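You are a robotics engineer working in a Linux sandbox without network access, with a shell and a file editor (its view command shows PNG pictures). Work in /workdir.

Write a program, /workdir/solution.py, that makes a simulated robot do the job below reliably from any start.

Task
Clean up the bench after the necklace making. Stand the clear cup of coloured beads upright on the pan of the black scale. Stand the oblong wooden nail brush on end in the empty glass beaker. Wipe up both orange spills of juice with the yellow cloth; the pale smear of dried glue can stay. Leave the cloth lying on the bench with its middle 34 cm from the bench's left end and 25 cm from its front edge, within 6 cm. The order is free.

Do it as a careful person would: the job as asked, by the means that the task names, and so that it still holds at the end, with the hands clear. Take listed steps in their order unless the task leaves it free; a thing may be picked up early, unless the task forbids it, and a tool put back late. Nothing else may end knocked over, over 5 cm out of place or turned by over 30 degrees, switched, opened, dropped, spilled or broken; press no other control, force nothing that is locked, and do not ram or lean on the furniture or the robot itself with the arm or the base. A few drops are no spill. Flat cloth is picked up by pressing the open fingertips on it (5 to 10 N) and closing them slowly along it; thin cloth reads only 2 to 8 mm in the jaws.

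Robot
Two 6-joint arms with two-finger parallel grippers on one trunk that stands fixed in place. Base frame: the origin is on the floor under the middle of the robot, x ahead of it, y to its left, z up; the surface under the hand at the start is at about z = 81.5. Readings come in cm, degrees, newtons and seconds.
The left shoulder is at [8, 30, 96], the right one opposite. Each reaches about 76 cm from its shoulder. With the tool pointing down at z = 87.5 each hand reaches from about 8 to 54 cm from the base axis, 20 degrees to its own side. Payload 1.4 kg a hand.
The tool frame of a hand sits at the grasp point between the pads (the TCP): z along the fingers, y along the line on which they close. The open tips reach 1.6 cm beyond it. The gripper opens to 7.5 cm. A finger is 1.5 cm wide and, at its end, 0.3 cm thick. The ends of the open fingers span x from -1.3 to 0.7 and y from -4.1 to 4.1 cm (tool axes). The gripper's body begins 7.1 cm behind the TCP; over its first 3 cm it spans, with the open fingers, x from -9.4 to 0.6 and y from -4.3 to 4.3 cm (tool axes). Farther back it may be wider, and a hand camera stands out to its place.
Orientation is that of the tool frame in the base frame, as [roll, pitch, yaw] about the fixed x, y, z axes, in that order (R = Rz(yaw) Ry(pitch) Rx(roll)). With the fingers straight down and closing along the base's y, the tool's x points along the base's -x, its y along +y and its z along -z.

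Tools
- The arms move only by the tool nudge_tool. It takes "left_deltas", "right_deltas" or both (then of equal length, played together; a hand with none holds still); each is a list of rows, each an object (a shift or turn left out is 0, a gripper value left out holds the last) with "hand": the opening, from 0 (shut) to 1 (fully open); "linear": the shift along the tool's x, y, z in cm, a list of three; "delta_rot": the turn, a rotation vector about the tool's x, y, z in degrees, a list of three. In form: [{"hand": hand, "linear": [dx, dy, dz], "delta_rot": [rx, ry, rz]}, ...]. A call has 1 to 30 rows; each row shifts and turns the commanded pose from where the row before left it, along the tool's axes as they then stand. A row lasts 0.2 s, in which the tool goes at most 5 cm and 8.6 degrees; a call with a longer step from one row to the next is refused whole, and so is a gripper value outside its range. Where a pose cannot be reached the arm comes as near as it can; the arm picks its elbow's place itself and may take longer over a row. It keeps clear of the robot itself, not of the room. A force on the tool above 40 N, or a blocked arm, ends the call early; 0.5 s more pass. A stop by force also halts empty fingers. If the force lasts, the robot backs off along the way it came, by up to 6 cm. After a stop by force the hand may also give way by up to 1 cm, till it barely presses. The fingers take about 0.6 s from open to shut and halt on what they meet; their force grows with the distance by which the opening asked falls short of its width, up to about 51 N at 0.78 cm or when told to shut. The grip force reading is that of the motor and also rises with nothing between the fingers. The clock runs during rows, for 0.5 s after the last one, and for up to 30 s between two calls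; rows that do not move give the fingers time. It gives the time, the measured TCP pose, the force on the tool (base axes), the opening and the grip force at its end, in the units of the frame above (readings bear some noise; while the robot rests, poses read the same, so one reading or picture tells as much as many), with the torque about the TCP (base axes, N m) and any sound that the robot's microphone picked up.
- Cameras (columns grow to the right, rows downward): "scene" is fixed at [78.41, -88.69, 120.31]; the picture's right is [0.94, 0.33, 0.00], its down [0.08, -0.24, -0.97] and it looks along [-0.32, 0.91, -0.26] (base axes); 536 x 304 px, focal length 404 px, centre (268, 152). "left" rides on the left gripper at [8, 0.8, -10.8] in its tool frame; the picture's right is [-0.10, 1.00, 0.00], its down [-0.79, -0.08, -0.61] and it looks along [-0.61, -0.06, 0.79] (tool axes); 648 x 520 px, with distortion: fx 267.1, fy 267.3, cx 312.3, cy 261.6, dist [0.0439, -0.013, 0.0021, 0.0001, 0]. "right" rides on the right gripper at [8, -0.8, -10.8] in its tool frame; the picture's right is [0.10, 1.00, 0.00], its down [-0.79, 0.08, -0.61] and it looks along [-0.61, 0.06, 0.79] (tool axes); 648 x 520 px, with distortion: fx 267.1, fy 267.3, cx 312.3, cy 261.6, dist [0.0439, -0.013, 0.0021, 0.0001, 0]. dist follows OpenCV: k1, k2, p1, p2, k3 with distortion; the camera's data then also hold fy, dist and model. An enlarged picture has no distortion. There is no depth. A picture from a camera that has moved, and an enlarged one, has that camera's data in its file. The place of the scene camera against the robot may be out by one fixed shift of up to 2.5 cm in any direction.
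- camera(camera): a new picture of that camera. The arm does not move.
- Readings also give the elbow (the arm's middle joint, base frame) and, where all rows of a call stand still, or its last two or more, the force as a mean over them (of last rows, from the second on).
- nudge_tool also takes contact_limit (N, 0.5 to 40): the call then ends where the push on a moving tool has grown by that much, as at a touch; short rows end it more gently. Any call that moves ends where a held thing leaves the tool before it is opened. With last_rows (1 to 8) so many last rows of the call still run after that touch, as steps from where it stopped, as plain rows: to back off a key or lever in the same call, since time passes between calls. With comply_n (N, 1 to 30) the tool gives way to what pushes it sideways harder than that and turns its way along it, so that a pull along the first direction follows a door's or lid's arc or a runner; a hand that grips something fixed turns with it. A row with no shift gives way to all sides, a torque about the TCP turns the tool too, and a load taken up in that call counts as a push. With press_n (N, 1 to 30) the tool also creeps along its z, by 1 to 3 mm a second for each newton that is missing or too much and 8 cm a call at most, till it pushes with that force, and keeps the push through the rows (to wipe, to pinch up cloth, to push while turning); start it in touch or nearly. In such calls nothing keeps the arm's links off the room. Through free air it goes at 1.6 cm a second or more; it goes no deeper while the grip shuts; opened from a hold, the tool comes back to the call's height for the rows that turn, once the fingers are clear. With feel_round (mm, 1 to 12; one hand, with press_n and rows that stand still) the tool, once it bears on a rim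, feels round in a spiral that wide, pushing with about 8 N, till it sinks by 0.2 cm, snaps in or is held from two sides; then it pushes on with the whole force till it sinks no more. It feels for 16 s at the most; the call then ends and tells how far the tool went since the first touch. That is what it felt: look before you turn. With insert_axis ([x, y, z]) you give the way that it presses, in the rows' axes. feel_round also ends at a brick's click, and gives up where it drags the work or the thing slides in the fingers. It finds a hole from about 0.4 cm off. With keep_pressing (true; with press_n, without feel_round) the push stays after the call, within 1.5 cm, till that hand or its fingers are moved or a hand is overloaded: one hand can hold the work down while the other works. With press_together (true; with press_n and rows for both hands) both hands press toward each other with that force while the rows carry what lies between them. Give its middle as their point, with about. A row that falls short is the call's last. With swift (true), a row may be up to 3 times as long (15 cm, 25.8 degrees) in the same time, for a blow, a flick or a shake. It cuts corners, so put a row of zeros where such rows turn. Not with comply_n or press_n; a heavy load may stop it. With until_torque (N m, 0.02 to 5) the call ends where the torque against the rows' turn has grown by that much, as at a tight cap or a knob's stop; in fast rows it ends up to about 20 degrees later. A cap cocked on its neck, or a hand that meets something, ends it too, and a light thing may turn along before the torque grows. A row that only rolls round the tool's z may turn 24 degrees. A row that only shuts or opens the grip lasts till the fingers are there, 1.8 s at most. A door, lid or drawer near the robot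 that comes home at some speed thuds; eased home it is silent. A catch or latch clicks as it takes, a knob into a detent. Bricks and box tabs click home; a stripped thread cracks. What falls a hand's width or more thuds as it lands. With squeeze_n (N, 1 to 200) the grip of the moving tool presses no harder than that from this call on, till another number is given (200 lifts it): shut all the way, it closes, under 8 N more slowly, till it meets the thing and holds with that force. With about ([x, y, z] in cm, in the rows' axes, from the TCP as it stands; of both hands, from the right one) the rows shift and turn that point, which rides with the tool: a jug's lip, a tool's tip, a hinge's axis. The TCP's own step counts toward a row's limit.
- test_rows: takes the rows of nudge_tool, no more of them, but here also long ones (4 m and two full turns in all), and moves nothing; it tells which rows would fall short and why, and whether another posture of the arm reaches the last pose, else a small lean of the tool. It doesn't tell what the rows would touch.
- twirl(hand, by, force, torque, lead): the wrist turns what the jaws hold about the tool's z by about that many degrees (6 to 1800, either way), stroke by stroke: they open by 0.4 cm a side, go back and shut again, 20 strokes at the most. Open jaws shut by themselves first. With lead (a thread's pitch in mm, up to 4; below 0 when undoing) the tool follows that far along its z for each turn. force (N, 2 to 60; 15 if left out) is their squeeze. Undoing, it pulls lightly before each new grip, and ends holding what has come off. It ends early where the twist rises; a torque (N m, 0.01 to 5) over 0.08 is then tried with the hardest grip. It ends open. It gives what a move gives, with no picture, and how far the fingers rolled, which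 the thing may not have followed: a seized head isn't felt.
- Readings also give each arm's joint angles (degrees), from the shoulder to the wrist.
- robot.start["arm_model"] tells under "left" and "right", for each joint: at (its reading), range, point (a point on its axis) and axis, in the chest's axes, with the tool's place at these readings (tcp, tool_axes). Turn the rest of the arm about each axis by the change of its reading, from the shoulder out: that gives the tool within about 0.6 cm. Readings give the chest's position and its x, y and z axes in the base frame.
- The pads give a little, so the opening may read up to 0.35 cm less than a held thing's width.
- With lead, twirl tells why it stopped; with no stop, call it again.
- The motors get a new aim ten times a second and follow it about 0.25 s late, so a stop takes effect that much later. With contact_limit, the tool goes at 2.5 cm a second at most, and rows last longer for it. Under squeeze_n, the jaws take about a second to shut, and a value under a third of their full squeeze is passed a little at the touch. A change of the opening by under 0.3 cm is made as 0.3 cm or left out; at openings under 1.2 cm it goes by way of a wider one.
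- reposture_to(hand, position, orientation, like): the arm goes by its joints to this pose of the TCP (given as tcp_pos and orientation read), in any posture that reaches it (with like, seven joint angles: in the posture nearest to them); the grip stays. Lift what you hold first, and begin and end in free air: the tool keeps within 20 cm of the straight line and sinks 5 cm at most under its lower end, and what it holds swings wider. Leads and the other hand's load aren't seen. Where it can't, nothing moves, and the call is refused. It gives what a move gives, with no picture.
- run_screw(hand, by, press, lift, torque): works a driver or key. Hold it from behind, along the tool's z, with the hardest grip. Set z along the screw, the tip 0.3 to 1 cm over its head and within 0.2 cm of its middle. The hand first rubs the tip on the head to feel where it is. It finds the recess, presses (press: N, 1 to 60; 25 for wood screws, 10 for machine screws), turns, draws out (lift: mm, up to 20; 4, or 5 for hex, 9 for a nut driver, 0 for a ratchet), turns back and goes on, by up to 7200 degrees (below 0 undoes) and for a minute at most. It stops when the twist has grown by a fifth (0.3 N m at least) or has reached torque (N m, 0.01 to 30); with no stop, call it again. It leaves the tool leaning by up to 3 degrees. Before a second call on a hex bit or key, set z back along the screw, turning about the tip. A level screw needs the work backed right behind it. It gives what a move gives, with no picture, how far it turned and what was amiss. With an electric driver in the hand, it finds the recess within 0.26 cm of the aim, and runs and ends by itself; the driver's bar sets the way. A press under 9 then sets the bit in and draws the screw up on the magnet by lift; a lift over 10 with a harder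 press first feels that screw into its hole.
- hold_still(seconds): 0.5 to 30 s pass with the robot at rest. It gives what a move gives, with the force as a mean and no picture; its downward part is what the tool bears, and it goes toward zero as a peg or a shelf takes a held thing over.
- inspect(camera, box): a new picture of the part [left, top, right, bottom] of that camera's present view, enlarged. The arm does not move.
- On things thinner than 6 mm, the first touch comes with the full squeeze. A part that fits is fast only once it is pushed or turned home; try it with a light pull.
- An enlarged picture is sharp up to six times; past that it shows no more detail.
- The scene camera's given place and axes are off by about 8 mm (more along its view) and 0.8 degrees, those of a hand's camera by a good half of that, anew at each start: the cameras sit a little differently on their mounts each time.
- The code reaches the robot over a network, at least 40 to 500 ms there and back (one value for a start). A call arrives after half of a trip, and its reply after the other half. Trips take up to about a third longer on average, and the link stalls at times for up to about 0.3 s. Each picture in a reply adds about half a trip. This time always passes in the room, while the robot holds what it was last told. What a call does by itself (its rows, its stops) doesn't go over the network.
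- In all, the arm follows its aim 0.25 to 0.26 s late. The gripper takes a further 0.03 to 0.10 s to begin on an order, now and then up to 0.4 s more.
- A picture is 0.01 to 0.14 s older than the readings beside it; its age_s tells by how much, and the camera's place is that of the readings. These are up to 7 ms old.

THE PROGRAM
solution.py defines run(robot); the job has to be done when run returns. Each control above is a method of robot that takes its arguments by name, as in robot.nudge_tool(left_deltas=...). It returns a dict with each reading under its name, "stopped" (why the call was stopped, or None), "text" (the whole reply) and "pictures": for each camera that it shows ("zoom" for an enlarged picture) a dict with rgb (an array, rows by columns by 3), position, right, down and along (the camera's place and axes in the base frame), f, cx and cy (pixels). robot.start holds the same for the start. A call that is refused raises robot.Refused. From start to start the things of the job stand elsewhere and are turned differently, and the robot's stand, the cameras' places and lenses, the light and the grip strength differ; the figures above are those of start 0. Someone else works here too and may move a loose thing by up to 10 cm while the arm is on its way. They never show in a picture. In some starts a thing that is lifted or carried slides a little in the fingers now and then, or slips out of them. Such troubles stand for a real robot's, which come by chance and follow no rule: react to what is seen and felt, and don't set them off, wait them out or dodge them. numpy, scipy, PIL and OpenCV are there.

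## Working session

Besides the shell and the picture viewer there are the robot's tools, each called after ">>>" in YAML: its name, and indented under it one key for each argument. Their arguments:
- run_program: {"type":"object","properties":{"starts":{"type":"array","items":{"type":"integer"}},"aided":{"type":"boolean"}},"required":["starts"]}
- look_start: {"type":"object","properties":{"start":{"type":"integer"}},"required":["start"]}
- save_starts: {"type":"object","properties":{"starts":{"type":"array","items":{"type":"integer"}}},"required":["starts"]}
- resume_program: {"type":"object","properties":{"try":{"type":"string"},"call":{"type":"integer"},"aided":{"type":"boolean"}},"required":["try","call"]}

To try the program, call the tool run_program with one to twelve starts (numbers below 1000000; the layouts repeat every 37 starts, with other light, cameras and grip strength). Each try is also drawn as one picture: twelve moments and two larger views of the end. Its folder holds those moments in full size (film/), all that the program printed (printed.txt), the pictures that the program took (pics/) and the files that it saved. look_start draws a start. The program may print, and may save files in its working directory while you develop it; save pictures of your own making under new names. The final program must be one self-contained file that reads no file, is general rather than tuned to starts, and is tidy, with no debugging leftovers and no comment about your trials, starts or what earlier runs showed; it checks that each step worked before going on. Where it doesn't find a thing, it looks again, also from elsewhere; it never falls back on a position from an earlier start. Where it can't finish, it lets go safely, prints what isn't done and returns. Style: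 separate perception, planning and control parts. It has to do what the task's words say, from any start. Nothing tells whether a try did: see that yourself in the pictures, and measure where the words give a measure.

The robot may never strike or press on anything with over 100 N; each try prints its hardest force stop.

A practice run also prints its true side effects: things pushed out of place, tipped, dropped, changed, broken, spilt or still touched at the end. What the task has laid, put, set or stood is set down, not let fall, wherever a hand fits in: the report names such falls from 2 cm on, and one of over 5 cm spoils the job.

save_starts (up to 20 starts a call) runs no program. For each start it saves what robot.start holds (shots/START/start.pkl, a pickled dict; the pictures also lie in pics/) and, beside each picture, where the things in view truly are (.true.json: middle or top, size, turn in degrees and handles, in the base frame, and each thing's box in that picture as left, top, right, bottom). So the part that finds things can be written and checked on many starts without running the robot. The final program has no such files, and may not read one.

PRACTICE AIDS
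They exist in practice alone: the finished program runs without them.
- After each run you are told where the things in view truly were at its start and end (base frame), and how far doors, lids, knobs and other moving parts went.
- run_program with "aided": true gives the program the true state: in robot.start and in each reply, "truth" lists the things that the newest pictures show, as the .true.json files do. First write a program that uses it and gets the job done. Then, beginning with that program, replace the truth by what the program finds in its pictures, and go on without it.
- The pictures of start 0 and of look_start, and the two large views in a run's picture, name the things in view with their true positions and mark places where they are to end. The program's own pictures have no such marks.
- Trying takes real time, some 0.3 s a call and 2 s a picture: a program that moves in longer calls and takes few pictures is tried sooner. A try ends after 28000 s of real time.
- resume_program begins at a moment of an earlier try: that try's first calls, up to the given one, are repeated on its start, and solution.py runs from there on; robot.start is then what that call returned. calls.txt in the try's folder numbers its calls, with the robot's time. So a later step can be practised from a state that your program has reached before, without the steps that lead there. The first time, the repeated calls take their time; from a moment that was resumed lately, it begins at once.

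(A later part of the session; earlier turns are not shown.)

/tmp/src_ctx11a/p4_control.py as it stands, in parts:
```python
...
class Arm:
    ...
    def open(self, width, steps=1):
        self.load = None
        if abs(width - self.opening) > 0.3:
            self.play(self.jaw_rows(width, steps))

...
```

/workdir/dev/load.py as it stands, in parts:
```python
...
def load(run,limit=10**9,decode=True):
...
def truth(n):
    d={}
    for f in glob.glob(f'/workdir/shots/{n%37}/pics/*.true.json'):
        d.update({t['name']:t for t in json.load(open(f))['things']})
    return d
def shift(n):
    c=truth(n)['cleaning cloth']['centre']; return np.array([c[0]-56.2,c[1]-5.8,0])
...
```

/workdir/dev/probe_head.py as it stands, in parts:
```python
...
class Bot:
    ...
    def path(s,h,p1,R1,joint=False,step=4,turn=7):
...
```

```bash
cd /workdir && sed -n 30,125p src/p3_planning.py; sed -n 440,640p src/p3_planning.py
```

```text
CUP_TAPER = (CUP_RIM_RADIUS - CUP_FOOT_RADIUS) / CUP_HEIGHT
ROBOT_PLATE = Prism(upright([0, 0, 0]), 88.7, half=(15.6, 45))
BENCH_TOP = Prism(upright([0, 0, 0]), BENCH_Z - 0.3, half=(100, 150))   # a touch does no harm
ANYTHING_ON_BENCH = Prism(upright([0, 0, 0]), BENCH_Z + BEAKER_HEIGHT + 1, half=(100, 150))
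CLOTH_CELL, JUICE_CELL = 0.3, 0.15   # the spacing of the points that stand for them
LAST_DROPS = 0.3                     # square cm of juice that count as wiped
CLOTH_TOLERANCE = 3.5


@dataclass
class Scene:
    """What is known of the bench. A thing is None while its place is unknown."""

    corner: np.ndarray = None        # front left corner of the bench top
    scale: Pose = None
    cup: np.ndarray = None           # middle of its foot
    beaker: np.ndarray = None        # middle of its rim
    beaker_home: np.ndarray = None   # where it stood before it was first slid aside
    brush: Pose = None               # while it lies on the bench
    brush_in_beaker: bool = False
    stamp: Pose = None
    card: np.ndarray = None          # points that it covered at first
    cloth: np.ndarray = None         # points that it covers
    spills: np.ndarray = None        # points that the puddles covered at first
    juice: np.ndarray = None         # points that have not been seen clean since
    bare: cKDTree = None             # points of the bench with nothing on them

    def obstacles(self, *ignore):
        found = {"plate": ROBOT_PLATE, "bench": BENCH_TOP}
        if self.scale is not None:
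            found["scale"] = Prism(self.scale, BENCH_Z + SCALE_HEIGHT + 0.2,
                                   half=(SCALE_LENGTH / 2, SCALE_WIDTH / 2))
        if self.cup is not None:
            found["cup"] = Prism(upright(self.cup), self.cup[2] + CUP_HEIGHT, CUP_RIM_RADIUS)
        if self.beaker is not None:
            found["beaker"] = Prism(upright(self.beaker), self.beaker[2] + 0.6, BEAKER_RADIUS)
        if self.brush is not None:
            across = on_bench([*self.brush.p[:2], bearing(grasp_frame(self.brush, 0).R[:, 1])])
            *half, height = np.abs(across.local(self.brush.apply(BRUSH_BODY))).max(axis=0)
            found["brush"] = Prism(across, BENCH_Z + height + 0.2, half=half)
        if self.stamp is not None:
            found["stamp foot"] = Prism(self.stamp, BENCH_Z + STAMP_FOOT[2],
                                        half=np.array(STAMP_FOOT[:2]) / 2)
            found["stamp knob"] = Prism(self.stamp, BENCH_Z + STAMP_HEIGHT, STAMP_KNOB_RADIUS)
        return [prism for name, prism in found.items() if name not in ignore]

    def brush_parts(self):
        if self.brush_in_beaker:
            rings = [circle(BEAKER_RADIUS, z) for z in (0.6, -BEAKER_HEIGHT)]
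            return [self.beaker + np.concatenate(rings)]
        return [] if self.brush is None else [self.brush.apply(BRUSH_BODY)]

    def cup_parts(self):
        return [] if self.cup is None else [self.cup + CUP_POINTS]

    def stamp_parts(self):
        if self.stamp is None:
            return []
        half = np.array(STAMP_FOOT) * [0.5, 0.5, 0] + 0.4
        return [self.stamp.apply(box_corners(-half, half + STAMP_FOOT[2] * Z)),
                self.stamp.apply(box_corners((-2, -2, 0), (2, 2, STAMP_HEIGHT + 0.4)))]

    def beside_spills(self):
        """The things that the cloth could push along: their points, and the fingers' gap to them."""
        things = [(self.beaker, BEAKER_RADIUS + 3.5), (self.card, 5.0)]
        return [(np.atleast_2d(points), gap) for points, gap in things if points is not None]

    def cloth_goal(self):
        return self.corner + [CLOTH_FROM_FRONT, -CLOTH_FROM_LEFT, 0]

    def cup_is_on_pan(self):
        if self.scale is None or self.cup is None:
            return False
        offset = self.scale.local(self.cup)[:2] - [PAN_OFFSET, 0]
        return np.abs(offset).max() < PAN_WIDTH / 2 - CUP_FOOT_RADIUS

    def juice_is_gone(self):
        return self.juice is not None and len(self.juice) * JUICE_CELL ** 2 < LAST_DROPS

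    def beaker_gap(self):
        """From the beaker's wall to the nearest juice."""
        return level_distance(self.juice, self.beaker).min() - BEAKER_RADIUS

    def beaker_is_on_juice(self):
        return self.beaker is not None and self.beaker_gap() < 1.8

    def cloth_is_in_place(self):
        return (self.cloth is not None
                and level_distance(self.cloth.mean(axis=0), self.cloth_goal()) < CLOTH_TOLERANCE)


def hand_spheres(opening):
    """Spheres (x, y, z, radius) in the tool frame that stand for the fingers, body and camera."""
    spheres = [(8.7, 0, -11.8, 2.7), (4.5, 0, -12, 1.6), (1, 0, -12, 1.6), (-4.4, 0, -12.5, 3.2)]
    spheres += [(x, y, z, 0.3) for x in np.linspace(-9.2, 0.5, 5) for y in (-4.1, -2, 0, 2, 4.1)
                for z in (-6.5, -9.8)]
                                  grasp.inverse(), score.max()))
    best = max(plans, key=lambda plan: plan.score, default=None)
    if best is None or best.score < -1:
        raise Trouble("no way to take the brush")
    return best


PUSH_OPENING, PINCH_OPENING = 4.0, 5.0
MOST_SLIDE = 4.1   # so far from where it stood, the beaker is not yet out of place


def plan_push(models, scene):
    """The arm and the two tool poses that slide the beaker a little way off the juice, or None."""
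    way, length = choices(np.arange(0, 360, 15.0), np.arange(2.0, 2 * MOST_SLIDE, 0.5))
    ahead, foot = heading(way), at_height(scene.beaker, BENCH_Z + 1)
    feet, others = foot + length[:, None] * ahead, scene.obstacles("beaker")
    gap = cKDTree(scene.juice).query(feet)[0] - BEAKER_RADIUS
    room = np.min([prism.distance(feet) for prism in scene.obstacles("beaker", "bench")]
                  + [cKDTree(scene.cloth).query(feet)[0], feet[:, 0] - scene.corner[0]], axis=0)
    cost = np.maximum(3.5 - gap, 0) + length / 10
    cost[(gap < scene.beaker_gap() + 1) | (room < BEAKER_RADIUS + 1)
         | (level_distance(feet, scene.beaker_home) > MOST_SLIDE)] = np.inf
    cradle = Pose(foot + 2.2 * Z - (BEAKER_RADIUS + 0.35) * ahead, tool_axes(way + 180, -15))
    starts, ends = cradle.shifted(-1.5 * ahead), cradle.shifted(length[:, None] * ahead)
    ease = np.array([np.minimum(approach_comfort(model, starts, PUSH_OPENING, scene.obstacles(), 1.0),
                                approach_comfort(model, ends, PUSH_OPENING, others, 1.0))
                     for model in models])
    costs = np.where(ease > 0.3, cost - ease, np.inf)
    arm, best = np.unravel_index(costs.argmin(), costs.shape)
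    return (models[arm].side, starts[best], ends[best]) if np.isfinite(costs.min()) else None


def on_tips(point, axes):
    """The tool with the lowest corner of its fingertips at a point."""
    corners = np.array([(0.55, 0, 1.6), (-0.7, 0, 1.6)]) @ np.swapaxes(axes, -1, -2)
    return Pose(point - corners.mean(axis=-2) * [1, 1, 0] - corners[..., 2:].min(axis=-2) * Z, axes)


def leading_spot(cloth, towards, inset=3.5):
    """A spot within the cloth's edge, on the side from which it is pulled towards a point."""
    around = cKDTree(cloth).query_ball_point(cloth, inset, return_length=True)
    within = cloth[around > 0.97 * around.max()]
    middle = cloth.mean(axis=0)
    ahead, aside, _ = ((within - middle) @ rot(Z, bearing(towards - middle))).T
    return within[np.argmax(ahead - 0.6 * np.abs(aside))]


def zigzag(juice, ahead, lead, overrun, dwell=0):
    """Fingertip points that cross the juice in the direction `ahead`, swinging from side to side."""
    frame = Pose(at_height(juice[0], BENCH_Z + 0.6), rot(Z, bearing(ahead)))
    low, high = frame.local(juice).min(axis=0), frame.local(juice).max(axis=0)
    along = np.pad(np.arange(low[0] - lead, high[0] + overrun, 1.7), (0, dwell), mode="edge")
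    return frame.apply([(x, (low[1] + high[1]) / 2 + 2 * (-1) ** k, 0) for k, x in enumerate(along)])


def long_stroke(scene):
    """A stroke over all the juice. It swings out a little further, since the cloth lags behind."""
    stroke = zigzag(scene.juice, -X, 1, 7.5)
    return stroke + np.clip((stroke.mean(axis=0) - scene.cloth.mean(axis=0)) @ Y, -1.5, 1.5) * Y


def patch_stroke(scene):
    """A stroke over the largest remnant. It heads for a thing close by, so the cloth trails away."""
    juice = scene.juice
    densest = juice[cKDTree(juice).query_ball_point(juice, 2.0, return_length=True).argmax()]
    patch = juice[level_distance(juice, densest) < 4]
    for points, gap in scene.beside_spills():
        nearest = points[level_distance(points, densest).argmin()]
        if level_distance(nearest, patch).min() < gap + 3:
            return zigzag(patch, nearest - densest, 7, 0, dwell=4)
    return zigzag(patch, -X, 1, 4.5)


def wiping_way(scene):
    """Fingertip points that pull the cloth over the juice, then back to its place.

    Spread out, it takes all the juice in one long stroke and is folded over on the way back.
    Once folded, it takes one remnant at a time, backing off first so that no flap sweeps ahead.
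    """
    spread = len(scene.cloth) * CLOTH_CELL ** 2 > 350
    stroke = long_stroke(scene) if spread else patch_stroke(scene)
    stroke[:, 0] = np.maximum(stroke[:, 0], scene.corner[0] + 3.5)
    end, lift = scene.cloth_goal() + (3.5 if spread else 1) * X, (6 if spread else 3) * Z
    turn = at_height(stroke[-2:].mean(axis=0), BENCH_Z)
    back = np.linspace(turn + 4 * unit(end - turn), end - 5 * X, 4) + lift
    way = np.array([*stroke, *back, end + 1.2 * Z])
    for points, gap in scene.beside_spills():
        short = np.maximum(gap - cKDTree(points[:, :2]).query(way[:, :2])[0], 0)
        way += short[:, None] * unit((way - points.mean(axis=0)) * [1, 1, 0])
    ahead = at_height(turn - stroke[:2].mean(axis=0), 0)
    spot = leading_spot(scene.cloth, turn + ahead, 3.5 if spread else 2.8)
    run_up = (spot - way[0]) @ unit(ahead)
    backing_off = [spot - run_up * unit(ahead) + lift / 2] if run_up > 1 else []
    return [spot, *backing_off, *way]


def laying_way(scene):
    """Fingertip points that pull the cloth's middle to its place."""
    shift = scene.cloth_goal() - scene.cloth.mean(axis=0)
    spot = leading_spot(scene.cloth, scene.cloth_goal())
    return [spot, *np.linspace(spot + Z, spot + shift + unit(shift) + Z, 4)]


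def plan_drag(models, scene, way):
    """The arm and tool poses that take the fingertips along a way, from a pinch at its start.

    The hand's attitude is the cheapest sequence: clear of things, steep, and changing little.
    """
    obstacles = scene.obstacles("bench")
    yaw, tilt = choices(np.arange(-90, 91, 15.0), np.arange(0, 46, 5.0))
    axes = tool_axes(yaw, tilt)
    change = ((yaw[:, None] - yaw) / 25) ** 2 + ((tilt[:, None] - tilt) / 20) ** 2
    plans = []
    for model in models:
        total, trails = (tilt / 12) ** 3 + np.abs(yaw) / 60, np.zeros((len(yaw), 0), int)
        for k, point in enumerate(way):
            poses = on_tips(point, axes)
            ease = (comfort(model, poses, 1.0, obstacles, gap=1.5) if 0 < k < len(way) - 1
                    else approach_comfort(model, poses, PINCH_OPENING, obstacles, 1.5))
            before = (total + change).argmin(axis=1) if k else np.arange(len(yaw))
            total = (total[before] + change[np.arange(len(yaw)), before] + tilt / 300
                     + np.where(ease > 0.1, 2 * np.maximum(1.1 - ease, 0), np.inf))
            trails = np.column_stack([trails[before], np.arange(len(yaw))])
        plans.append((total.min(), model.side,
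                      [on_tips(point, axes[i]) for point, i in zip(way, trails[total.argmin()])]))
    cost, side, poses = min(plans, key=lambda plan: plan[0])
    if not np.isfinite(cost):
        raise Trouble("no arm can pull the cloth that way")
    return side, poses
```

```bash
cd /workdir && cat src/p4_control.py; sed -n 470,500p src/p2b_finders.py; sed -n 140,200p src/p5_job.py
```

```text
# ======================================================================================
# Control: moving an arm and its hand
# ======================================================================================

FAST, CARRY, SLOW, WIPE, CREEP = 3.6, 1.8, 1.0, 0.6, 0.4   # cm in a row of 0.2 s
MOST_ROWS = 30


class Link:
    """The robot and its newest readings."""

    def __init__(self, robot):
        self.robot, self.state = robot, robot.start

    def call(self, name, **arguments):
        try:
            reply = getattr(self.robot, name)(**arguments)
        except self.robot.Refused as refusal:
            raise Trouble(f"the robot refused a move: {refusal}") from refusal
        if "time" in reply:
            self.state = reply
        return reply


def paced(model, path, speed):
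    """Postures along a path, one for each row, starting and stopping softly."""
    poses = model.read_pose(path)
    turns = Rotation.from_matrix(poses.R)
    effort = np.maximum(np.linalg.norm(np.diff(poses.p, axis=0), axis=1) / speed,
                        np.degrees((turns[:-1].inv() * turns[1:]).magnitude()) / min(4 * speed, 7.5))
    run = np.append(0, np.cumsum(effort + 1e-6))
    count = int(np.ceil(run[-1])) + 2
    shares = np.minimum(np.minimum(np.arange(count), np.arange(count)[::-1]) / 3 + 1 / 3, 1)
    marks = np.append(0, np.cumsum(shares)) * run[-1] / shares.sum()
    return np.stack([np.interp(marks, run, joint) for joint in path.T], axis=1)


@dataclass
class Load:
    """A thing in the hand."""

    name: str
    points: np.ndarray   # its surface, in its own frame
    held: Pose           # its pose in the tool frame
    home: Pose           # its pose before it was lifted
    width: float         # the opening that it gave
    release: float       # the opening that lets it go

    @property
    def hover(self):
        """How high it is held before it is set down. The brush needs room to swing in the fingers."""
        return 4.0 if self.name == "brush" else 1.5


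class Arm:
    """Moves one arm by true poses. Rows are relative, so each move starts from the readings."""

    def __init__(self, link, side):
        self.link, self.side = link, side
        self.model = ArmModel(side, link.state)
        self.load = None

    def reading(self, name):
        return self.link.state[f"{self.side}_{name}"]

    @property
    def joints(self):
        return np.delete(self.reading("joint angles"), 2)

    @property
    def tool(self):
        return self.model.true_pose(self.joints)

    @property
    def opening(self):
        return self.reading("gripper_width")

    @property
    def carried(self):
        """The points of the load in the tool frame."""
        return self.load and self.load.held.apply(self.load.points)

    def can_reach(self, pose):
        return self.model.slack(self.model.joints_for(pose)) > 2

    def has_load(self):
        return self.load is not None and self.opening > 0.45 * self.load.width

    def nudge(self, rows, **options):
        """Sends rows in one call. Returns why they were cut short, or None."""
        reply = self.link.call("nudge_tool", **options, **{f"{self.side}_deltas": rows})
        return reply["stopped"] or next((key for key in reply if "out of reach" in key), None)

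    def play(self, rows, **options):
        for first in range(0, len(rows), MOST_ROWS):
            stop = self.nudge(rows[first:first + MOST_ROWS], **options)
            if stop:
                raise Trouble(f"the {self.side} arm stopped: {stop}")
            if self.load is not None and not self.has_load():
                raise Trouble(f"the {self.load.name} has left the fingers")

    def follow(self, legs, speed):
        """Goes along legs of joint postures, the first of which begins where the arm is."""
        rows = []
        for leg in legs:
            if not np.isfinite(leg).all() or self.model.slack(leg[-1]) < -1:
                raise Trouble(f"the {self.side} arm cannot reach there")
            poses = self.model.read_pose(paced(self.model, leg, speed))
            rows += [{"linear": poses[i].local(poses.p[i + 1]).tolist(),
                      "delta_rot": poses[i].turn_to(poses[i + 1]).tolist()}
                     for i in range(len(poses.p) - 1)]
        self.play(rows)

    def travel(self, goal, obstacles, speed=FAST):
        """Goes to a posture or pose by a route that keeps clear of the obstacles."""
        q = self.model.joints_for(goal) if isinstance(goal, Pose) else goal
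        if self.model.slack(q) < 0:
            raise Trouble(f"the {self.side} arm cannot reach there")
        if np.abs(q - self.joints).max() > 1.5:
            legs = plan_route(self.model, self.joints, q, self.opening, obstacles, self.carried)
            self.follow(legs, speed)

    def carry(self, goal, obstacles):
        """Takes the load to a pose, level and low. All but the cup may go another way if need be."""
        legs = plan_level_route(self.model, self.tool, goal, self.opening, obstacles, self.carried)
        if legs is not None:
            self.follow(legs, SLOW)
        elif self.load.name != "cup":
            self.travel(goal, obstacles, CARRY)
        else:
            raise Trouble("no free way for the cup")

    def glide(self, *poses, speed=SLOW):
        """Goes through the poses in straight lines, without a stop."""
        lines = [straight_line(self.model, a, b) for a, b in zip([self.tool, *poses], poses)]
        self.follow([np.concatenate(lines)], speed)

    def settle(self, pose, speed=SLOW, within=0.2):
        """Goes straight to a pose and takes out what the soft joints leave of the way."""
        for lag in (2.5, 1.5, 1.3, 1.0):
            tool = self.tool
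            if np.linalg.norm(pose.p - tool.p) < within and np.linalg.norm(tool.turn_to(pose)) < 1.2:
                return
            self.glide(pose, speed=speed)
            if np.linalg.norm(pose.p - self.tool.p) > lag:
                raise Trouble(f"something holds the {self.side} hand back")

    def rise(self, height):
        """Lifts the hand as far as it can, leaning it or shifting it to keep it in reach."""
        tool = self.tool
        inward = unit((self.model.base - tool.p) * [1, 1, 0])
        for share, lean, back in zip(*choices((1, 0.7, 0.4), (0, 8, -8, 16, 24), (0, 3))):
            pose = Pose(tool.p + share * height * Z + back * inward,
                        rot(np.cross(Z, inward), lean) @ tool.R)
            if self.can_reach(pose):
                self.glide(pose, speed=CARRY)
                return

    def draw_back(self, length, height):
        """Draws the fingers back along themselves, then on and up as far as that is in reach."""
        tool = self.tool
        ends = [tool.backed(3 + share * (length - 3)).shifted(rise * height * Z)
                for share, rise in zip(*choices((1, 0.6, 0.3), (1, 0.6, 0.3)))]
        self.glide(tool.backed(3).shifted(Z), *[end for end in ends if self.can_reach(end)][:1])

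    def jaw_rows(self, width, steps):
        widths = np.linspace(self.opening, width, steps + 1)[1:]
        return [{"hand": float(np.clip(w / FULL_OPENING, 0, 1))} for w in widths] + [{}, {}]

    def open(self, width, steps=1):
        self.load = None
        if abs(width - self.opening) > 0.3:
            self.play(self.jaw_rows(width, steps))

    def grip(self, force):
        self.play(self.jaw_rows(0, 1), squeeze_n=force)

    def pinch(self):
        """Presses the open fingertips on the cloth just under them, draws them together and lifts."""
        self.play([{}] * 8, press_n=7)
        for steps in (12, 4, 3):   # folds that give way between the fingers end the call early
            if not self.nudge(self.jaw_rows(0, steps), press_n=7, squeeze_n=50):
                break
        pressed = self.tool.p[2]
        for _ in range(8):
            self.glide(self.tool.backed(1.0))
            if self.tool.p[2] > pressed + 0.4:
                return

    def look(self):
        picture = self.link.call("camera", camera=self.side)["pictures"][self.side]
        return View(picture, self.model, self.joints, self.opening)
    count, labels = cv2.connectedComponents(mask.astype(np.uint8))
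    return sorted((grid.place(np.argwhere(labels == k), BENCH_Z) for k in range(1, count)),
                  key=len, reverse=True)


def find_spills(views, grid):
    """The points of the two orange puddles. Unlike wood, they blur in a top view above the bench."""
    low, high = (top_view(views, is_juice, grid, BENCH_Z + z)[0] for z in (0, 2.5))
    flat = local_mean(low ** 3 - high ** 3, np.linalg.norm(grid.offsets(5), axis=-1) < 5)
    wide = cv2.morphologyEx((low > 0.55).astype(np.uint8), cv2.MORPH_OPEN, disc(1.3 / grid.cell))
    spills = sorted((patch for patch in patches(wide, grid) if 7 < len(patch) * grid.cell ** 2 < 45),
                    key=lambda patch: -grid.read(flat, patch).mean())
    return np.concatenate(spills[:2]) if len(spills) >= 2 else None


def find_sheet(views, grid, feature, z):
    """The points of the bench that a large flat thing of one colour covers."""
    mask = (top_view(views, feature, grid, z)[0] > 0.5).astype(np.uint8)
    found = patches(cv2.morphologyEx(mask, cv2.MORPH_CLOSE, disc(0.7 / grid.cell)), grid)
    return found[0] if found and len(found[0]) * grid.cell ** 2 > 50 else None


def find_cloth(views, grid):
    return find_sheet(views, grid, is_cloth, BENCH_Z + 0.4)


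def find_card(views, grid):
    return find_sheet(views, grid, is_card, BENCH_Z)


def warmth(view):
        return find_lying_brush(views, grid, self.scene.brush)

    def find_standing_cup(self, views, grid):
        """The cup's foot, on the scale or on the bench."""
        scale = self.scene.scale
        if scale is not None:
            cup = find_cup(views, grid, BENCH_Z + SCALE_HEIGHT)
            half = np.array([SCALE_LENGTH, SCALE_WIDTH]) / 2
            if cup is not None and (np.abs(scale.local(cup)[:2]) < half).all():
                return cup
        return find_cup(views, grid)

    def seek(self, name, views, grid):
        """Whether the pictures show a thing; if so, the scene takes its new place."""
        finders = {"scale": find_scale, "cup": self.find_standing_cup, "brush": self.find_brush_again,
                   "cloth": find_cloth, "beaker": partial(find_beaker, cup=self.scene.cup)}
        found = finders[name](views, grid)
        if found is not None:
            setattr(self.scene, name, found)
        return found is not None

    def require(self, *names):
        for name in names:
            if getattr(self.scene, name) is None:
                raise Trouble(f"no {name} found")

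    def place_of(self, name):
        self.require(name)
        thing = getattr(self.scene, name)
        return thing.p if isinstance(thing, Pose) else np.reshape(thing, (-1, 3)).mean(axis=0)

    def spot(self, name, view):
        """Finds a thing round its last known place in one picture. Returns how far it has moved."""
        before = self.place_of(name)
        if not self.seek(name, [view], Grid.around(before, SEARCH_REACH, 0.2)):
            raise Trouble(f"the {name} is out of sight")
        return level_distance(self.place_of(name), before)

    def look_down_on(self, points):
        side, pose = plan_look(self.eyes.values(), points, self.scene.obstacles())
        arm = self.use(side)
        arm.open(FULL_OPENING)
        arm.travel(pose, self.scene.obstacles())
        return arm.look()

    # ---- taking and setting down

    def close_in(self, arm, name, plan):
        """Brings the open hand to a grasp, looking at the thing on the way and following it."""
        grasp = plan.pick
        arm.open(plan.opening)
        arm.travel(standoff(grasp, plan.approach), self.scene.obstacles())
        for back in (plan.approach, APPROACH / 2):
            arm.settle(standoff(grasp, back), within=0.4)
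            moved = self.spot(name, arm.look())
            axes = grasp.times(plan.held).R
            if name == "brush":
                ends = grasp_frame(self.scene.brush, [0, 1]).R
                axes = ends[np.argmax(ends[:, :, 1] @ axes[:, 1])]
            seen = Pose(self.place_of(name), axes).times(plan.held.inverse())
            if moved > 2.0 or np.linalg.norm(grasp.turn_to(seen)) > 12:
```

```bash
cd /workdir && cat dev/load.py dev/build.sh dev/t_puddle.py dev/mkresume.py; python - <<'E'
import json,glob
f=glob.glob('/workdir/shots/14/pics/*scene*.true.json')
d=json.load(open(f[0]))
for t in (d if isinstance(d,list) else d.get('things',d)):
    if 'card' in json.dumps(t): print(t)
E
```

```text
import pickle, cv2, numpy as np, sys, os, glob
sys.path.insert(0,'/workdir/dev')
def load(run,limit=10**9,decode=True):
    out=[]
    with open(f'/workdir/runs/{run}/rec.pkl','rb') as f:
        while len(out)<limit:
            try: name,kw,r=pickle.load(f)
            except EOFError: break
            for p in r.get('pictures',{}).values() if decode else (): p['rgb']=cv2.imdecode(p['rgb'],1)
            out.append((name,kw,r))
    return out
def parts(*names):
    g={'__name__':'sol'}
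    import types
    m=types.ModuleType('sol'); sys.modules['sol']=m
    for f in sorted(glob.glob('/workdir/src/p*.py')):
        if not names or any(n in f for n in names): exec(compile(open(f).read(),f,'exec'),m.__dict__)
    return m
import json
np.set_printoptions(suppress=True,precision=2,linewidth=200)
STARTS=[0,1,2,3,5,10,11,12,16,17,23,32]
def truth(n):
    d={}
    for f in glob.glob(f'/workdir/shots/{n%37}/pics/*.true.json'):
        d.update({t['name']:t for t in json.load(open(f))['things']})
    return d
def shift(n):
    c=truth(n)['cleaning cloth']['centre']; return np.array([c[0]-56.2,c[1]-5.8,0])
def views_of(S,run,start_pics=False,limit=10**9,keep=lambda i,n:True):
    L=load(run,limit,False); st=L[0][2]; M={s:S.ArmModel(s,st) for s in S.SIDES}; V={s:[] for s in S.SIDES}; last=st
    for i,(n,k,r) in enumerate(L):
        if 'time' in r: last=r
        for c,p in r.get('pictures',{}).items():
            if c in M and (i or start_pics) and (i<40 or keep(i,len(L))):
                p['rgb']=cv2.imdecode(p['rgb'],1); v=S.View(p,M[c],np.delete(last[c+'_joint angles'],2),last[c+'_gripper_width']); v.call=i; v.side=c; v.state=last; V[c].append(v)
    return M,V
def calibrated(S,run,**k):
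    M,V=views_of(S,run,**k)
    for s in S.SIDES:
        sv=V[s][:nsurvey(run)]
        S.calibrate_joints(M[s],sv); S.calibrate_mount(M[s],sv); S.calibrate_colour(M[s],sv)
        for v in V[s]: v.relocate()
    return M,V
def nsurvey(run): return 5 if run[:3]=='009' else 6 if int(run[:3])<16 else 8
def plain(S,run,keep=(),opening={}):
    """calibrated views of a run without recorder (needs shots/START/start.pkl); openings by call"""
    st=pickle.load(open(f'/workdir/shots/{run.split("start")[1]}/start.pkl','rb')); M={s:S.ArmModel(s,st) for s in S.SIDES}; V={s:[] for s in S.SIDES}
    mount={s:S.View(st['pictures'][s],M[s],M[s].first_joints,7.5).mount for s in S.SIDES}
    calls=[int(l.split()[0]) for l in open(f'/workdir/runs/{run}/calls.txt') if 'camera' in l]
    files=[f for f in sorted(glob.glob(f'/workdir/runs/{run}/pics/*.png')) if '/000_' not in f]
    for k,(c,f) in enumerate(zip(calls,files)):
        if k>=16 and c not in keep: continue
        s='left' if 'left' in f else 'right'; p=json.load(open(f[:-3]+'json')); p['rgb']=cv2.imread(f)[...,::-1].copy()
        R=S.Rotation.from_matrix(np.transpose([p[k] for k in ('right','down','along')])).as_matrix()
        v=S.View(p,M[s],M[s].joints_for(S.Pose(np.array(p['position']),R).times(mount[s].inverse())),opening.get(c,7.49)); v.call=c; v.side=s; V[s].append(v)
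    for s in S.SIDES:
        sv=V[s][:8]; S.calibrate_joints(M[s],sv); S.calibrate_mount(M[s],sv); S.calibrate_colour(M[s],sv)
        for v in V[s]: v.relocate()
    return M,V
#!/bin/bash
cd /workdir; cat src/p*.py > solution.py
for f in "$@"; do [ "$f" = dev ] && cat dev/rec.py >> solution.py || cat "$f" >> solution.py; done
python -m py_compile solution.py && wc -l solution.py


_to_beaker = Job.brush_to_beaker
_laid = [0]
def _onto_puddle(self):
    """practice: first lay the brush on a puddle, then forget it and survey"""
    if _laid[0]:
        return _to_beaker(self)
    _laid[0] = 1
    scene = self.scene
    rng = np.random.default_rng(int(abs(scene.brush.p).sum() * 1000))
    obstacles = scene.obstacles("brush")
    for _ in range(3000):
        model = self.models[rng.integers(2)]; end = rng.integers(2); tilt = rng.choice((0, 15, 30))
        grasp = Pose(GRIP_ABOVE_MIDDLE * Z, tool_axes(0, tilt))
        pick = grasp_frame(scene.brush, [end]).times(grasp)
        spot = Pose(at_height(scene.spills[rng.integers(len(scene.spills))], scene.brush.p[2])[None], rot(Z, [rng.uniform(0, 360)]))
        place = spot.times(grasp)
        if (approach_comfort(model, pick, 6.2, obstacles, 0.5)[0] > 0.3 and approach_comfort(model, place, 5.2, obstacles, 0.5)[0] > 0.3
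                and level_distance(spot.p[0], scene.beaker) > 9.5):
            plan = Transfer(model.side, 6.2, pick[0], place[0], grasp.inverse(), 1.0)
            try: arm = self.take_brush(plan)
            except Trouble: _laid[0] = 0; raise
            self.hover(arm, spot[0]); self.set_down(arm); scene.brush = spot[0]
            print("practice drop at", spot.p[0], bearing(spot.R[0, :, 0]))
            raise Trouble("practice drop")
    print("practice drop at: none")
    return _to_beaker(self)
Job.brush_to_beaker = _onto_puddle
"""mkresume.py RUN : writes dev/t_resume.py, which gives a resumed run the first start's arm data"""
import sys; sys.path.insert(0,'/workdir/dev')
from load import *
st=load(sys.argv[1],1,False)[0][2]
d={k:st[k] for k in ('arm_model','chest position','left_joint angles','right_joint angles')}
open('/workdir/dev/t_resume.py','w').write(f'''
_FIRST = {json.loads(json.dumps(d,default=lambda a:np.asarray(a).tolist()))!r}
_init = ArmModel.__init__
ArmModel.__init__ = lambda self, side, start: _init(self, side, _FIRST)
''')
{'name': 'index card', 'centre': [32.0, 17.0, 81.6], 'size': [12.7, 7.6, 0.2], 'yaw': -90.0, 'tilt': 0, 'foot_top_z': [81.5, 81.7], 'box': [228, 146, 252, 158]}
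```

```bash
cd /workdir && rm -rf /tmp/src_ctx12a && cp -r src /tmp/src_ctx12a
sed -n 1,42p src/p2b_finders.py; grep -n "^def \|^class " src/p1_geometry.py src/p2a_views.py src/p3_planning.py; sed -n '/^def on_bench/,/^$/p;/^def upright/,/^$/p;/^def tool_axes/,/^$/p;/^def standoff/,/^$/p;/^def approach_comfort/,/^$/p;/^def bearing/,/^$/p;/^def circle/,/^$/p' src/*.py; sed -n '/^class Pose/,/^def /p' src/p1_geometry.py; sed -n 1,30p src/p1_geometry.py
python - <<'E'
import sys; sys.path.insert(0,'/workdir/dev')
from load import *
print({(tuple(truth(n)['index card']['size']),truth(n)['index card']['yaw'],tuple(np.round(np.array(truth(n)['index card']['centre'])-shift(n),1))) for n in range(37) if 'index card' in truth(n)})
E
```

```text
# ======================================================================================
# Perception: finding the things
# ======================================================================================

def band(value, low, high, soft):
    return ramp(value, low - soft, low) * ramp(value, high + soft, high)


def is_bench(view):
    return ramp(view.saturation, 0.16, 0.10) * ramp(view.value, 0.5, 0.65)


def is_orange(view):
    """The colour shared by the juice and the wooden things."""
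    return (band(view.hue, 16, 32, 5) * ramp(view.saturation, 0.16, 0.34)
            * ramp(view.value, 0.1, 0.25) * view.fading)


def is_wood(view):
    """For close views, where pale bristles show beside the wood."""
    return band(view.hue, 16, 32, 5) * ramp(view.saturation, 0.25, 0.45) * ramp(view.value, 0.08, 0.2)


def is_juice(view):
    """Plywood and dried glue are yellower than this."""
    return is_orange(view) * ramp(view.hue, 34.5, 31.5)


def is_cloth(view):
    """Yellow where it is dry, and a deeper orange than the juice where it is wet."""
    return np.maximum(band(view.hue, 37, 52, 5) * ramp(view.saturation, 0.35, 0.55),
                      band(view.hue, 24, 40, 4) * ramp(view.saturation, 0.55, 0.65))


def is_card(view):
    return band(view.hue, 328, 348, 8) * ramp(view.saturation, 0.12, 0.25) * ramp(view.value, 0.4, 0.6)


def is_black(view):
    return ramp(view.value, 0.72, 0.52) * ramp(view.saturation * view.value, 0.16, 0.10)
src/p1_geometry.py:35:class Trouble(Exception):
src/p1_geometry.py:39:def rot(axis, degrees):
src/p1_geometry.py:46:def heading(degrees):
src/p1_geometry.py:51:def bearing(vector):
src/p1_geometry.py:55:def unit(vectors):
src/p1_geometry.py:59:def at_height(point, z):
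src/p1_geometry.py:63:def level_distance(a, b):
src/p1_geometry.py:67:def tool_axes(yaw, tilt):
src/p1_geometry.py:73:class Pose:
src/p1_geometry.py:117:class ArmModel:
src/p1_geometry.py:193:def finger_corners(opening):
src/p1_geometry.py:202:def box_corners(low, high):
src/p2a_views.py:7:def sample(image, pixels):
src/p2a_views.py:15:def disc(radius):
src/p2a_views.py:19:def ramp(value, zero, one):
src/p2a_views.py:23:class View:
src/p2a_views.py:94:def hide(views, parts):
src/p2a_views.py:100:def fade_juice(views, spills):
src/p2a_views.py:108:def calibrate_joints(model, views):
src/p2a_views.py:139:def calibrate_mount(model, views):
src/p2a_views.py:166:def calibrate_colour(model, views):
src/p2a_views.py:177:class Grid:
src/p3_planning.py:8:class Prism:
src/p3_planning.py:26:def upright(point):
src/p3_planning.py:40:class Scene:
src/p3_planning.py:121:def hand_spheres(opening):
src/p3_planning.py:134:def clearance(model, q, opening, obstacles, load=None):
src/p3_planning.py:148:def comfort(model, poses, opening, obstacles, load=None, gap=1.0):
src/p3_planning.py:158:def choices(*options):
src/p3_planning.py:163:def joint_line(a, b, step=3.0):
src/p3_planning.py:167:def straight_line(model, a, b):
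src/p3_planning.py:172:def is_clear(model, path, ends, opening, obstacles, load):
src/p3_planning.py:182:def plan_route(model, start, goal, opening, obstacles, load=None):
src/p3_planning.py:205:def plan_level_route(model, start, goal, opening, obstacles, load):
src/p3_planning.py:223:def plan_look(eyes, points, obstacles):
src/p3_planning.py:250:class Transfer:
src/p3_planning.py:262:def standoff(poses, distance):
src/p3_planning.py:268:def approach_comfort(model, poses, opening, obstacles, gap, approach=APPROACH):
src/p3_planning.py:277:def rim_grasp(wall, tilt):
src/p3_planning.py:289:def plan_cup(models, scene):
src/p3_planning.py:329:def stands(brush):
src/p3_planning.py:333:def grasp_frame(brush, flips):
src/p3_planning.py:341:def end_grasp(tilt):
src/p3_planning.py:346:def hanging_in_beaker(beaker, yaw, lean, held):
src/p3_planning.py:361:def hover_over_beaker(place, held, height=BRUSH_LENGTH + 0.5):
src/p3_planning.py:365:def peek_at_beaker(model, beaker, yaw, lean, held):
src/p3_planning.py:372:def plan_insertion(model, scene, held):
src/p3_planning.py:385:def end_grasp_options(models, scene, brushes):
src/p3_planning.py:404:def plan_brush(models, scene):
src/p3_planning.py:413:def plan_brush_turn(models, scene):
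src/p3_planning.py:451:def plan_push(models, scene):
src/p3_planning.py:472:def on_tips(point, axes):
src/p3_planning.py:478:def leading_spot(cloth, towards, inset=3.5):
src/p3_planning.py:487:def zigzag(juice, ahead, lead, overrun, dwell=0):
src/p3_planning.py:495:def long_stroke(scene):
src/p3_planning.py:501:def patch_stroke(scene):
src/p3_planning.py:513:def wiping_way(scene):
src/p3_planning.py:536:def laying_way(scene):
src/p3_planning.py:543:def plan_drag(models, scene, way):
def bearing(vector):
    return np.degrees(np.arctan2(vector[..., 1], vector[..., 0]))

def tool_axes(yaw, tilt):
    """Fingers down, then swung by `tilt` towards the heading `yaw`, away from the camera."""
    return rot(Z, yaw) @ rot(Y, 180 - np.asarray(tilt, float))

def circle(radius, z=0.0, count=36):
    return radius * heading(np.arange(count) * 360 / count) + z * Z

def on_bench(values):
    """The pose of a thing from x, y, heading and, if given, a rise over the bench's given height."""
    rise = values[3] if len(values) > 3 else 0.0
    return Pose(at_height(values, BENCH_Z + rise), rot(Z, values[2]))

def upright(point):
    return Pose(np.asarray(point, float), np.eye(3))

def standoff(poses, distance):
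    """Away from a grasp: back along fingers that slant from the camera, else straight up."""
    away = np.where(poses.R[..., 2:, 0] < 0, -poses.R[..., 2], Z)
    return poses.shifted(distance * away)

def approach_comfort(model, poses, opening, obstacles, gap, approach=APPROACH):
    return np.min([comfort(model, standoff(poses, back), opening, obstacles, gap=gap)
                   for back in (0, 3, approach)], axis=0)

class Pose:
    """A place and axes, or a stack of them."""

    p: np.ndarray
    R: np.ndarray

    def apply(self, points):
        return self.p + np.asarray(points, float) @ self.R.T

    def local(self, points):
        return (np.asarray(points, float) - self.p) @ self.R

    def times(self, other):
        return Pose(self.p + (self.R @ other.p[..., None])[..., 0], self.R @ other.R)

    def inverse(self):
        back = np.swapaxes(self.R, -1, -2)
        return Pose(-(back @ self.p[..., None])[..., 0], back)

    def __getitem__(self, index):
        stack = np.broadcast_shapes(self.p.shape[:-1], self.R.shape[:-2])
        return Pose(np.broadcast_to(self.p, (*stack, 3))[index],
                    np.broadcast_to(self.R, (*stack, 3, 3))[index])

    def shifted(self, vector):
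        return Pose(self.p + vector, self.R)

    def backed(self, distance):
        return self.shifted(-distance * self.R[..., 2])

    def turn_to(self, other):
        """The turn to the other pose, as a rotation vector in this pose's axes."""
        return Rotation.from_matrix(self.R.T @ other.R).as_rotvec(degrees=True)

    def line_to(self, other, step, turn):
        """Evenly spaced poses after this one, up to the other."""
        twist = self.turn_to(other)
        count = int(np.ceil(max(np.linalg.norm(other.p - self.p) / step,
                                np.linalg.norm(twist) / turn, 1)))
        return [Pose(self.p + t * (other.p - self.p),
                     self.R @ Rotation.from_rotvec(t * twist, degrees=True).as_matrix())
                for t in np.arange(1, count + 1) / count]


class ArmModel:
    """Kinematics and calibration of one arm.

    Joints are base swing, shoulder, elbow, wrist pitch, wrist yaw and roll, as the motors read
    them. The true joints differ by offsets, which leave the TCP in place at the starting posture.
    """

    SHOULDER, UPPER_ARM, FOREARM, ELBOW_BEND, WRIST = 2.0, 26.4, 25.22, 13.76, 7.39
    WRIST_TO_TCP = np.array([4.4, 0.0, 16.65])
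    LEAST_ELBOW = 26.0

    def __init__(self, side, start):
        model = start["arm_model"][side]
        self.side, self.sign = side, 1.0 if side == "left" else -1.0
        self.base = at_height(model["point"][0], model["point"][1][2]) + start["chest position"]
        self.low, self.high = np.delete(np.array(model["range"]), 2, axis=0).T
        self.low[2] = self.LEAST_ELBOW
        self.first_joints = np.delete(start[side + "_joint angles"], 2)
        self.offset, self.drift = np.zeros(6), np.zeros(3)
        self.camera_shift = np.zeros(3)   # true camera place minus the given one, in tool axes
        self.grey = np.full(3, 170.0)     # how this hand's camera shows the bare bench

    def set_offset(self, offset):
        self.offset = offset
        at_wrist = offset * [0, 0, 0, 1, 0.7, 1]
        self.drift = (self.read_pose(self.first_joints).p
                      - self.read_pose(self.first_joints + at_wrist).p)

    def chain(self, q):
        """Elbow, wrist pitch joint, wrist centre, TCP and tool axes of the ideal arm."""
        q = np.asarray(q, float)
        plane = rot(Z, -self.sign * q[..., 0])
        pitch = q[..., 1] + q[..., 2] + q[..., 3]

        def link(length, angle):
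            return length * (plane @ rot(Y, angle))[..., 2]

        elbow = self.base + link(self.SHOULDER, 90) + link(self.UPPER_ARM, q[..., 1])
        joint = elbow + link(self.FOREARM, q[..., 1] + q[..., 2] - self.ELBOW_BEND)
        wrist = joint + link(self.WRIST, pitch)
        axes = (plane @ rot(Y, pitch) @ rot(X, -self.sign * (q[..., 4] - 90))
                @ rot(Z, -self.sign * q[..., 5]))
        return elbow, joint, wrist, wrist + axes @ self.WRIST_TO_TCP, axes

    def read_pose(self, q):
        """The tool's pose as the robot reads it and takes it in commands."""
        return Pose(*self.chain(q)[3:])

    def true_pose(self, q):
        return self.read_pose(q + self.offset).shifted(self.drift)

    def joints_for(self, pose):
        """Joint readings that truly give a pose, or each of a stack; NaN where out of reach."""
        wrist = pose.p - self.drift - pose.R @ self.WRIST_TO_TCP - self.base
        swing = bearing(wrist)
        axes = rot(Z, -swing) @ pose.R
        pitch = np.degrees(np.arctan2(axes[..., 0, 2], axes[..., 2, 2])) % 360
        side = np.degrees(np.arcsin(np.clip(-axes[..., 1, 2], -1, 1)))
        roll = bearing((rot(X, -side) @ rot(Y, -pitch) @ axes)[..., 0])
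        out = (np.hypot(wrist[..., 0], wrist[..., 1]) - self.SHOULDER
               - self.WRIST * np.sin(np.radians(pitch)))
        up = wrist[..., 2] - self.WRIST * np.cos(np.radians(pitch))
        cosine = ((out ** 2 + up ** 2 - self.UPPER_ARM ** 2 - self.FOREARM ** 2)
                  / (2 * self.UPPER_ARM * self.FOREARM))
        bend = np.arccos(np.where(np.abs(cosine) < 1, cosine, np.nan))
        shoulder = np.degrees(np.arctan2(out, up) - np.arctan2(
            self.FOREARM * np.sin(bend), self.UPPER_ARM + self.FOREARM * np.cos(bend)))
        elbow = np.degrees(bend) + self.ELBOW_BEND
        return np.stack([-self.sign * swing, shoulder, elbow, pitch - shoulder - elbow,
                         90 - self.sign * side, -self.sign * roll], axis=-1) - self.offset

    def slack(self, q):
        """Degrees left to the nearest joint limit; negative where there is no such posture."""
        return np.nan_to_num(np.minimum(q - self.low, self.high - q).min(axis=-1), nan=-99)


def finger_corners(opening):
"""Clears the bench: cup onto the scale, brush into the beaker, spills wiped, cloth laid down.

Lengths are in cm and angles in degrees, in the robot's base frame unless said otherwise.
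"""
import heapq
from collections import Counter
from dataclasses import dataclass, replace
from functools import partial
from itertools import product

import cv2
import numpy as np
from scipy.optimize import least_squares
from scipy.spatial import cKDTree
from scipy.spatial.transform import Rotation

# ======================================================================================
# The job, the sizes of its things, and the robot's geometry
# ======================================================================================

BENCH_Z = 81.5
CLOTH_FROM_LEFT, CLOTH_FROM_FRONT = 34.0, 25.0

CUP_HEIGHT, CUP_RIM_RADIUS, CUP_FOOT_RADIUS, BEAD_LEVEL = 8.5, 3.7, 2.7, 2.8
BEAKER_HEIGHT, BEAKER_RADIUS = 9.5, 3.5
BRUSH_LENGTH, BRUSH_WIDTH, BRUSH_HEIGHT, BRUSH_BLOCK = 9.5, 3.6, 3.4, 1.9
SCALE_LENGTH, SCALE_WIDTH, SCALE_HEIGHT, PAN_WIDTH, PAN_OFFSET = 22.0, 17.0, 1.8, 14.0, 1.8
STAMP_FOOT, STAMP_KNOB_RADIUS, STAMP_HEIGHT = (6.2, 3.2, 2.0), 1.7, 7.8

SIDES = ("left", "right")
{((12.7, 7.6, 0.2), -90.0, (np.float64(32.0), np.float64(27.0), np.float64(81.6)))}
```

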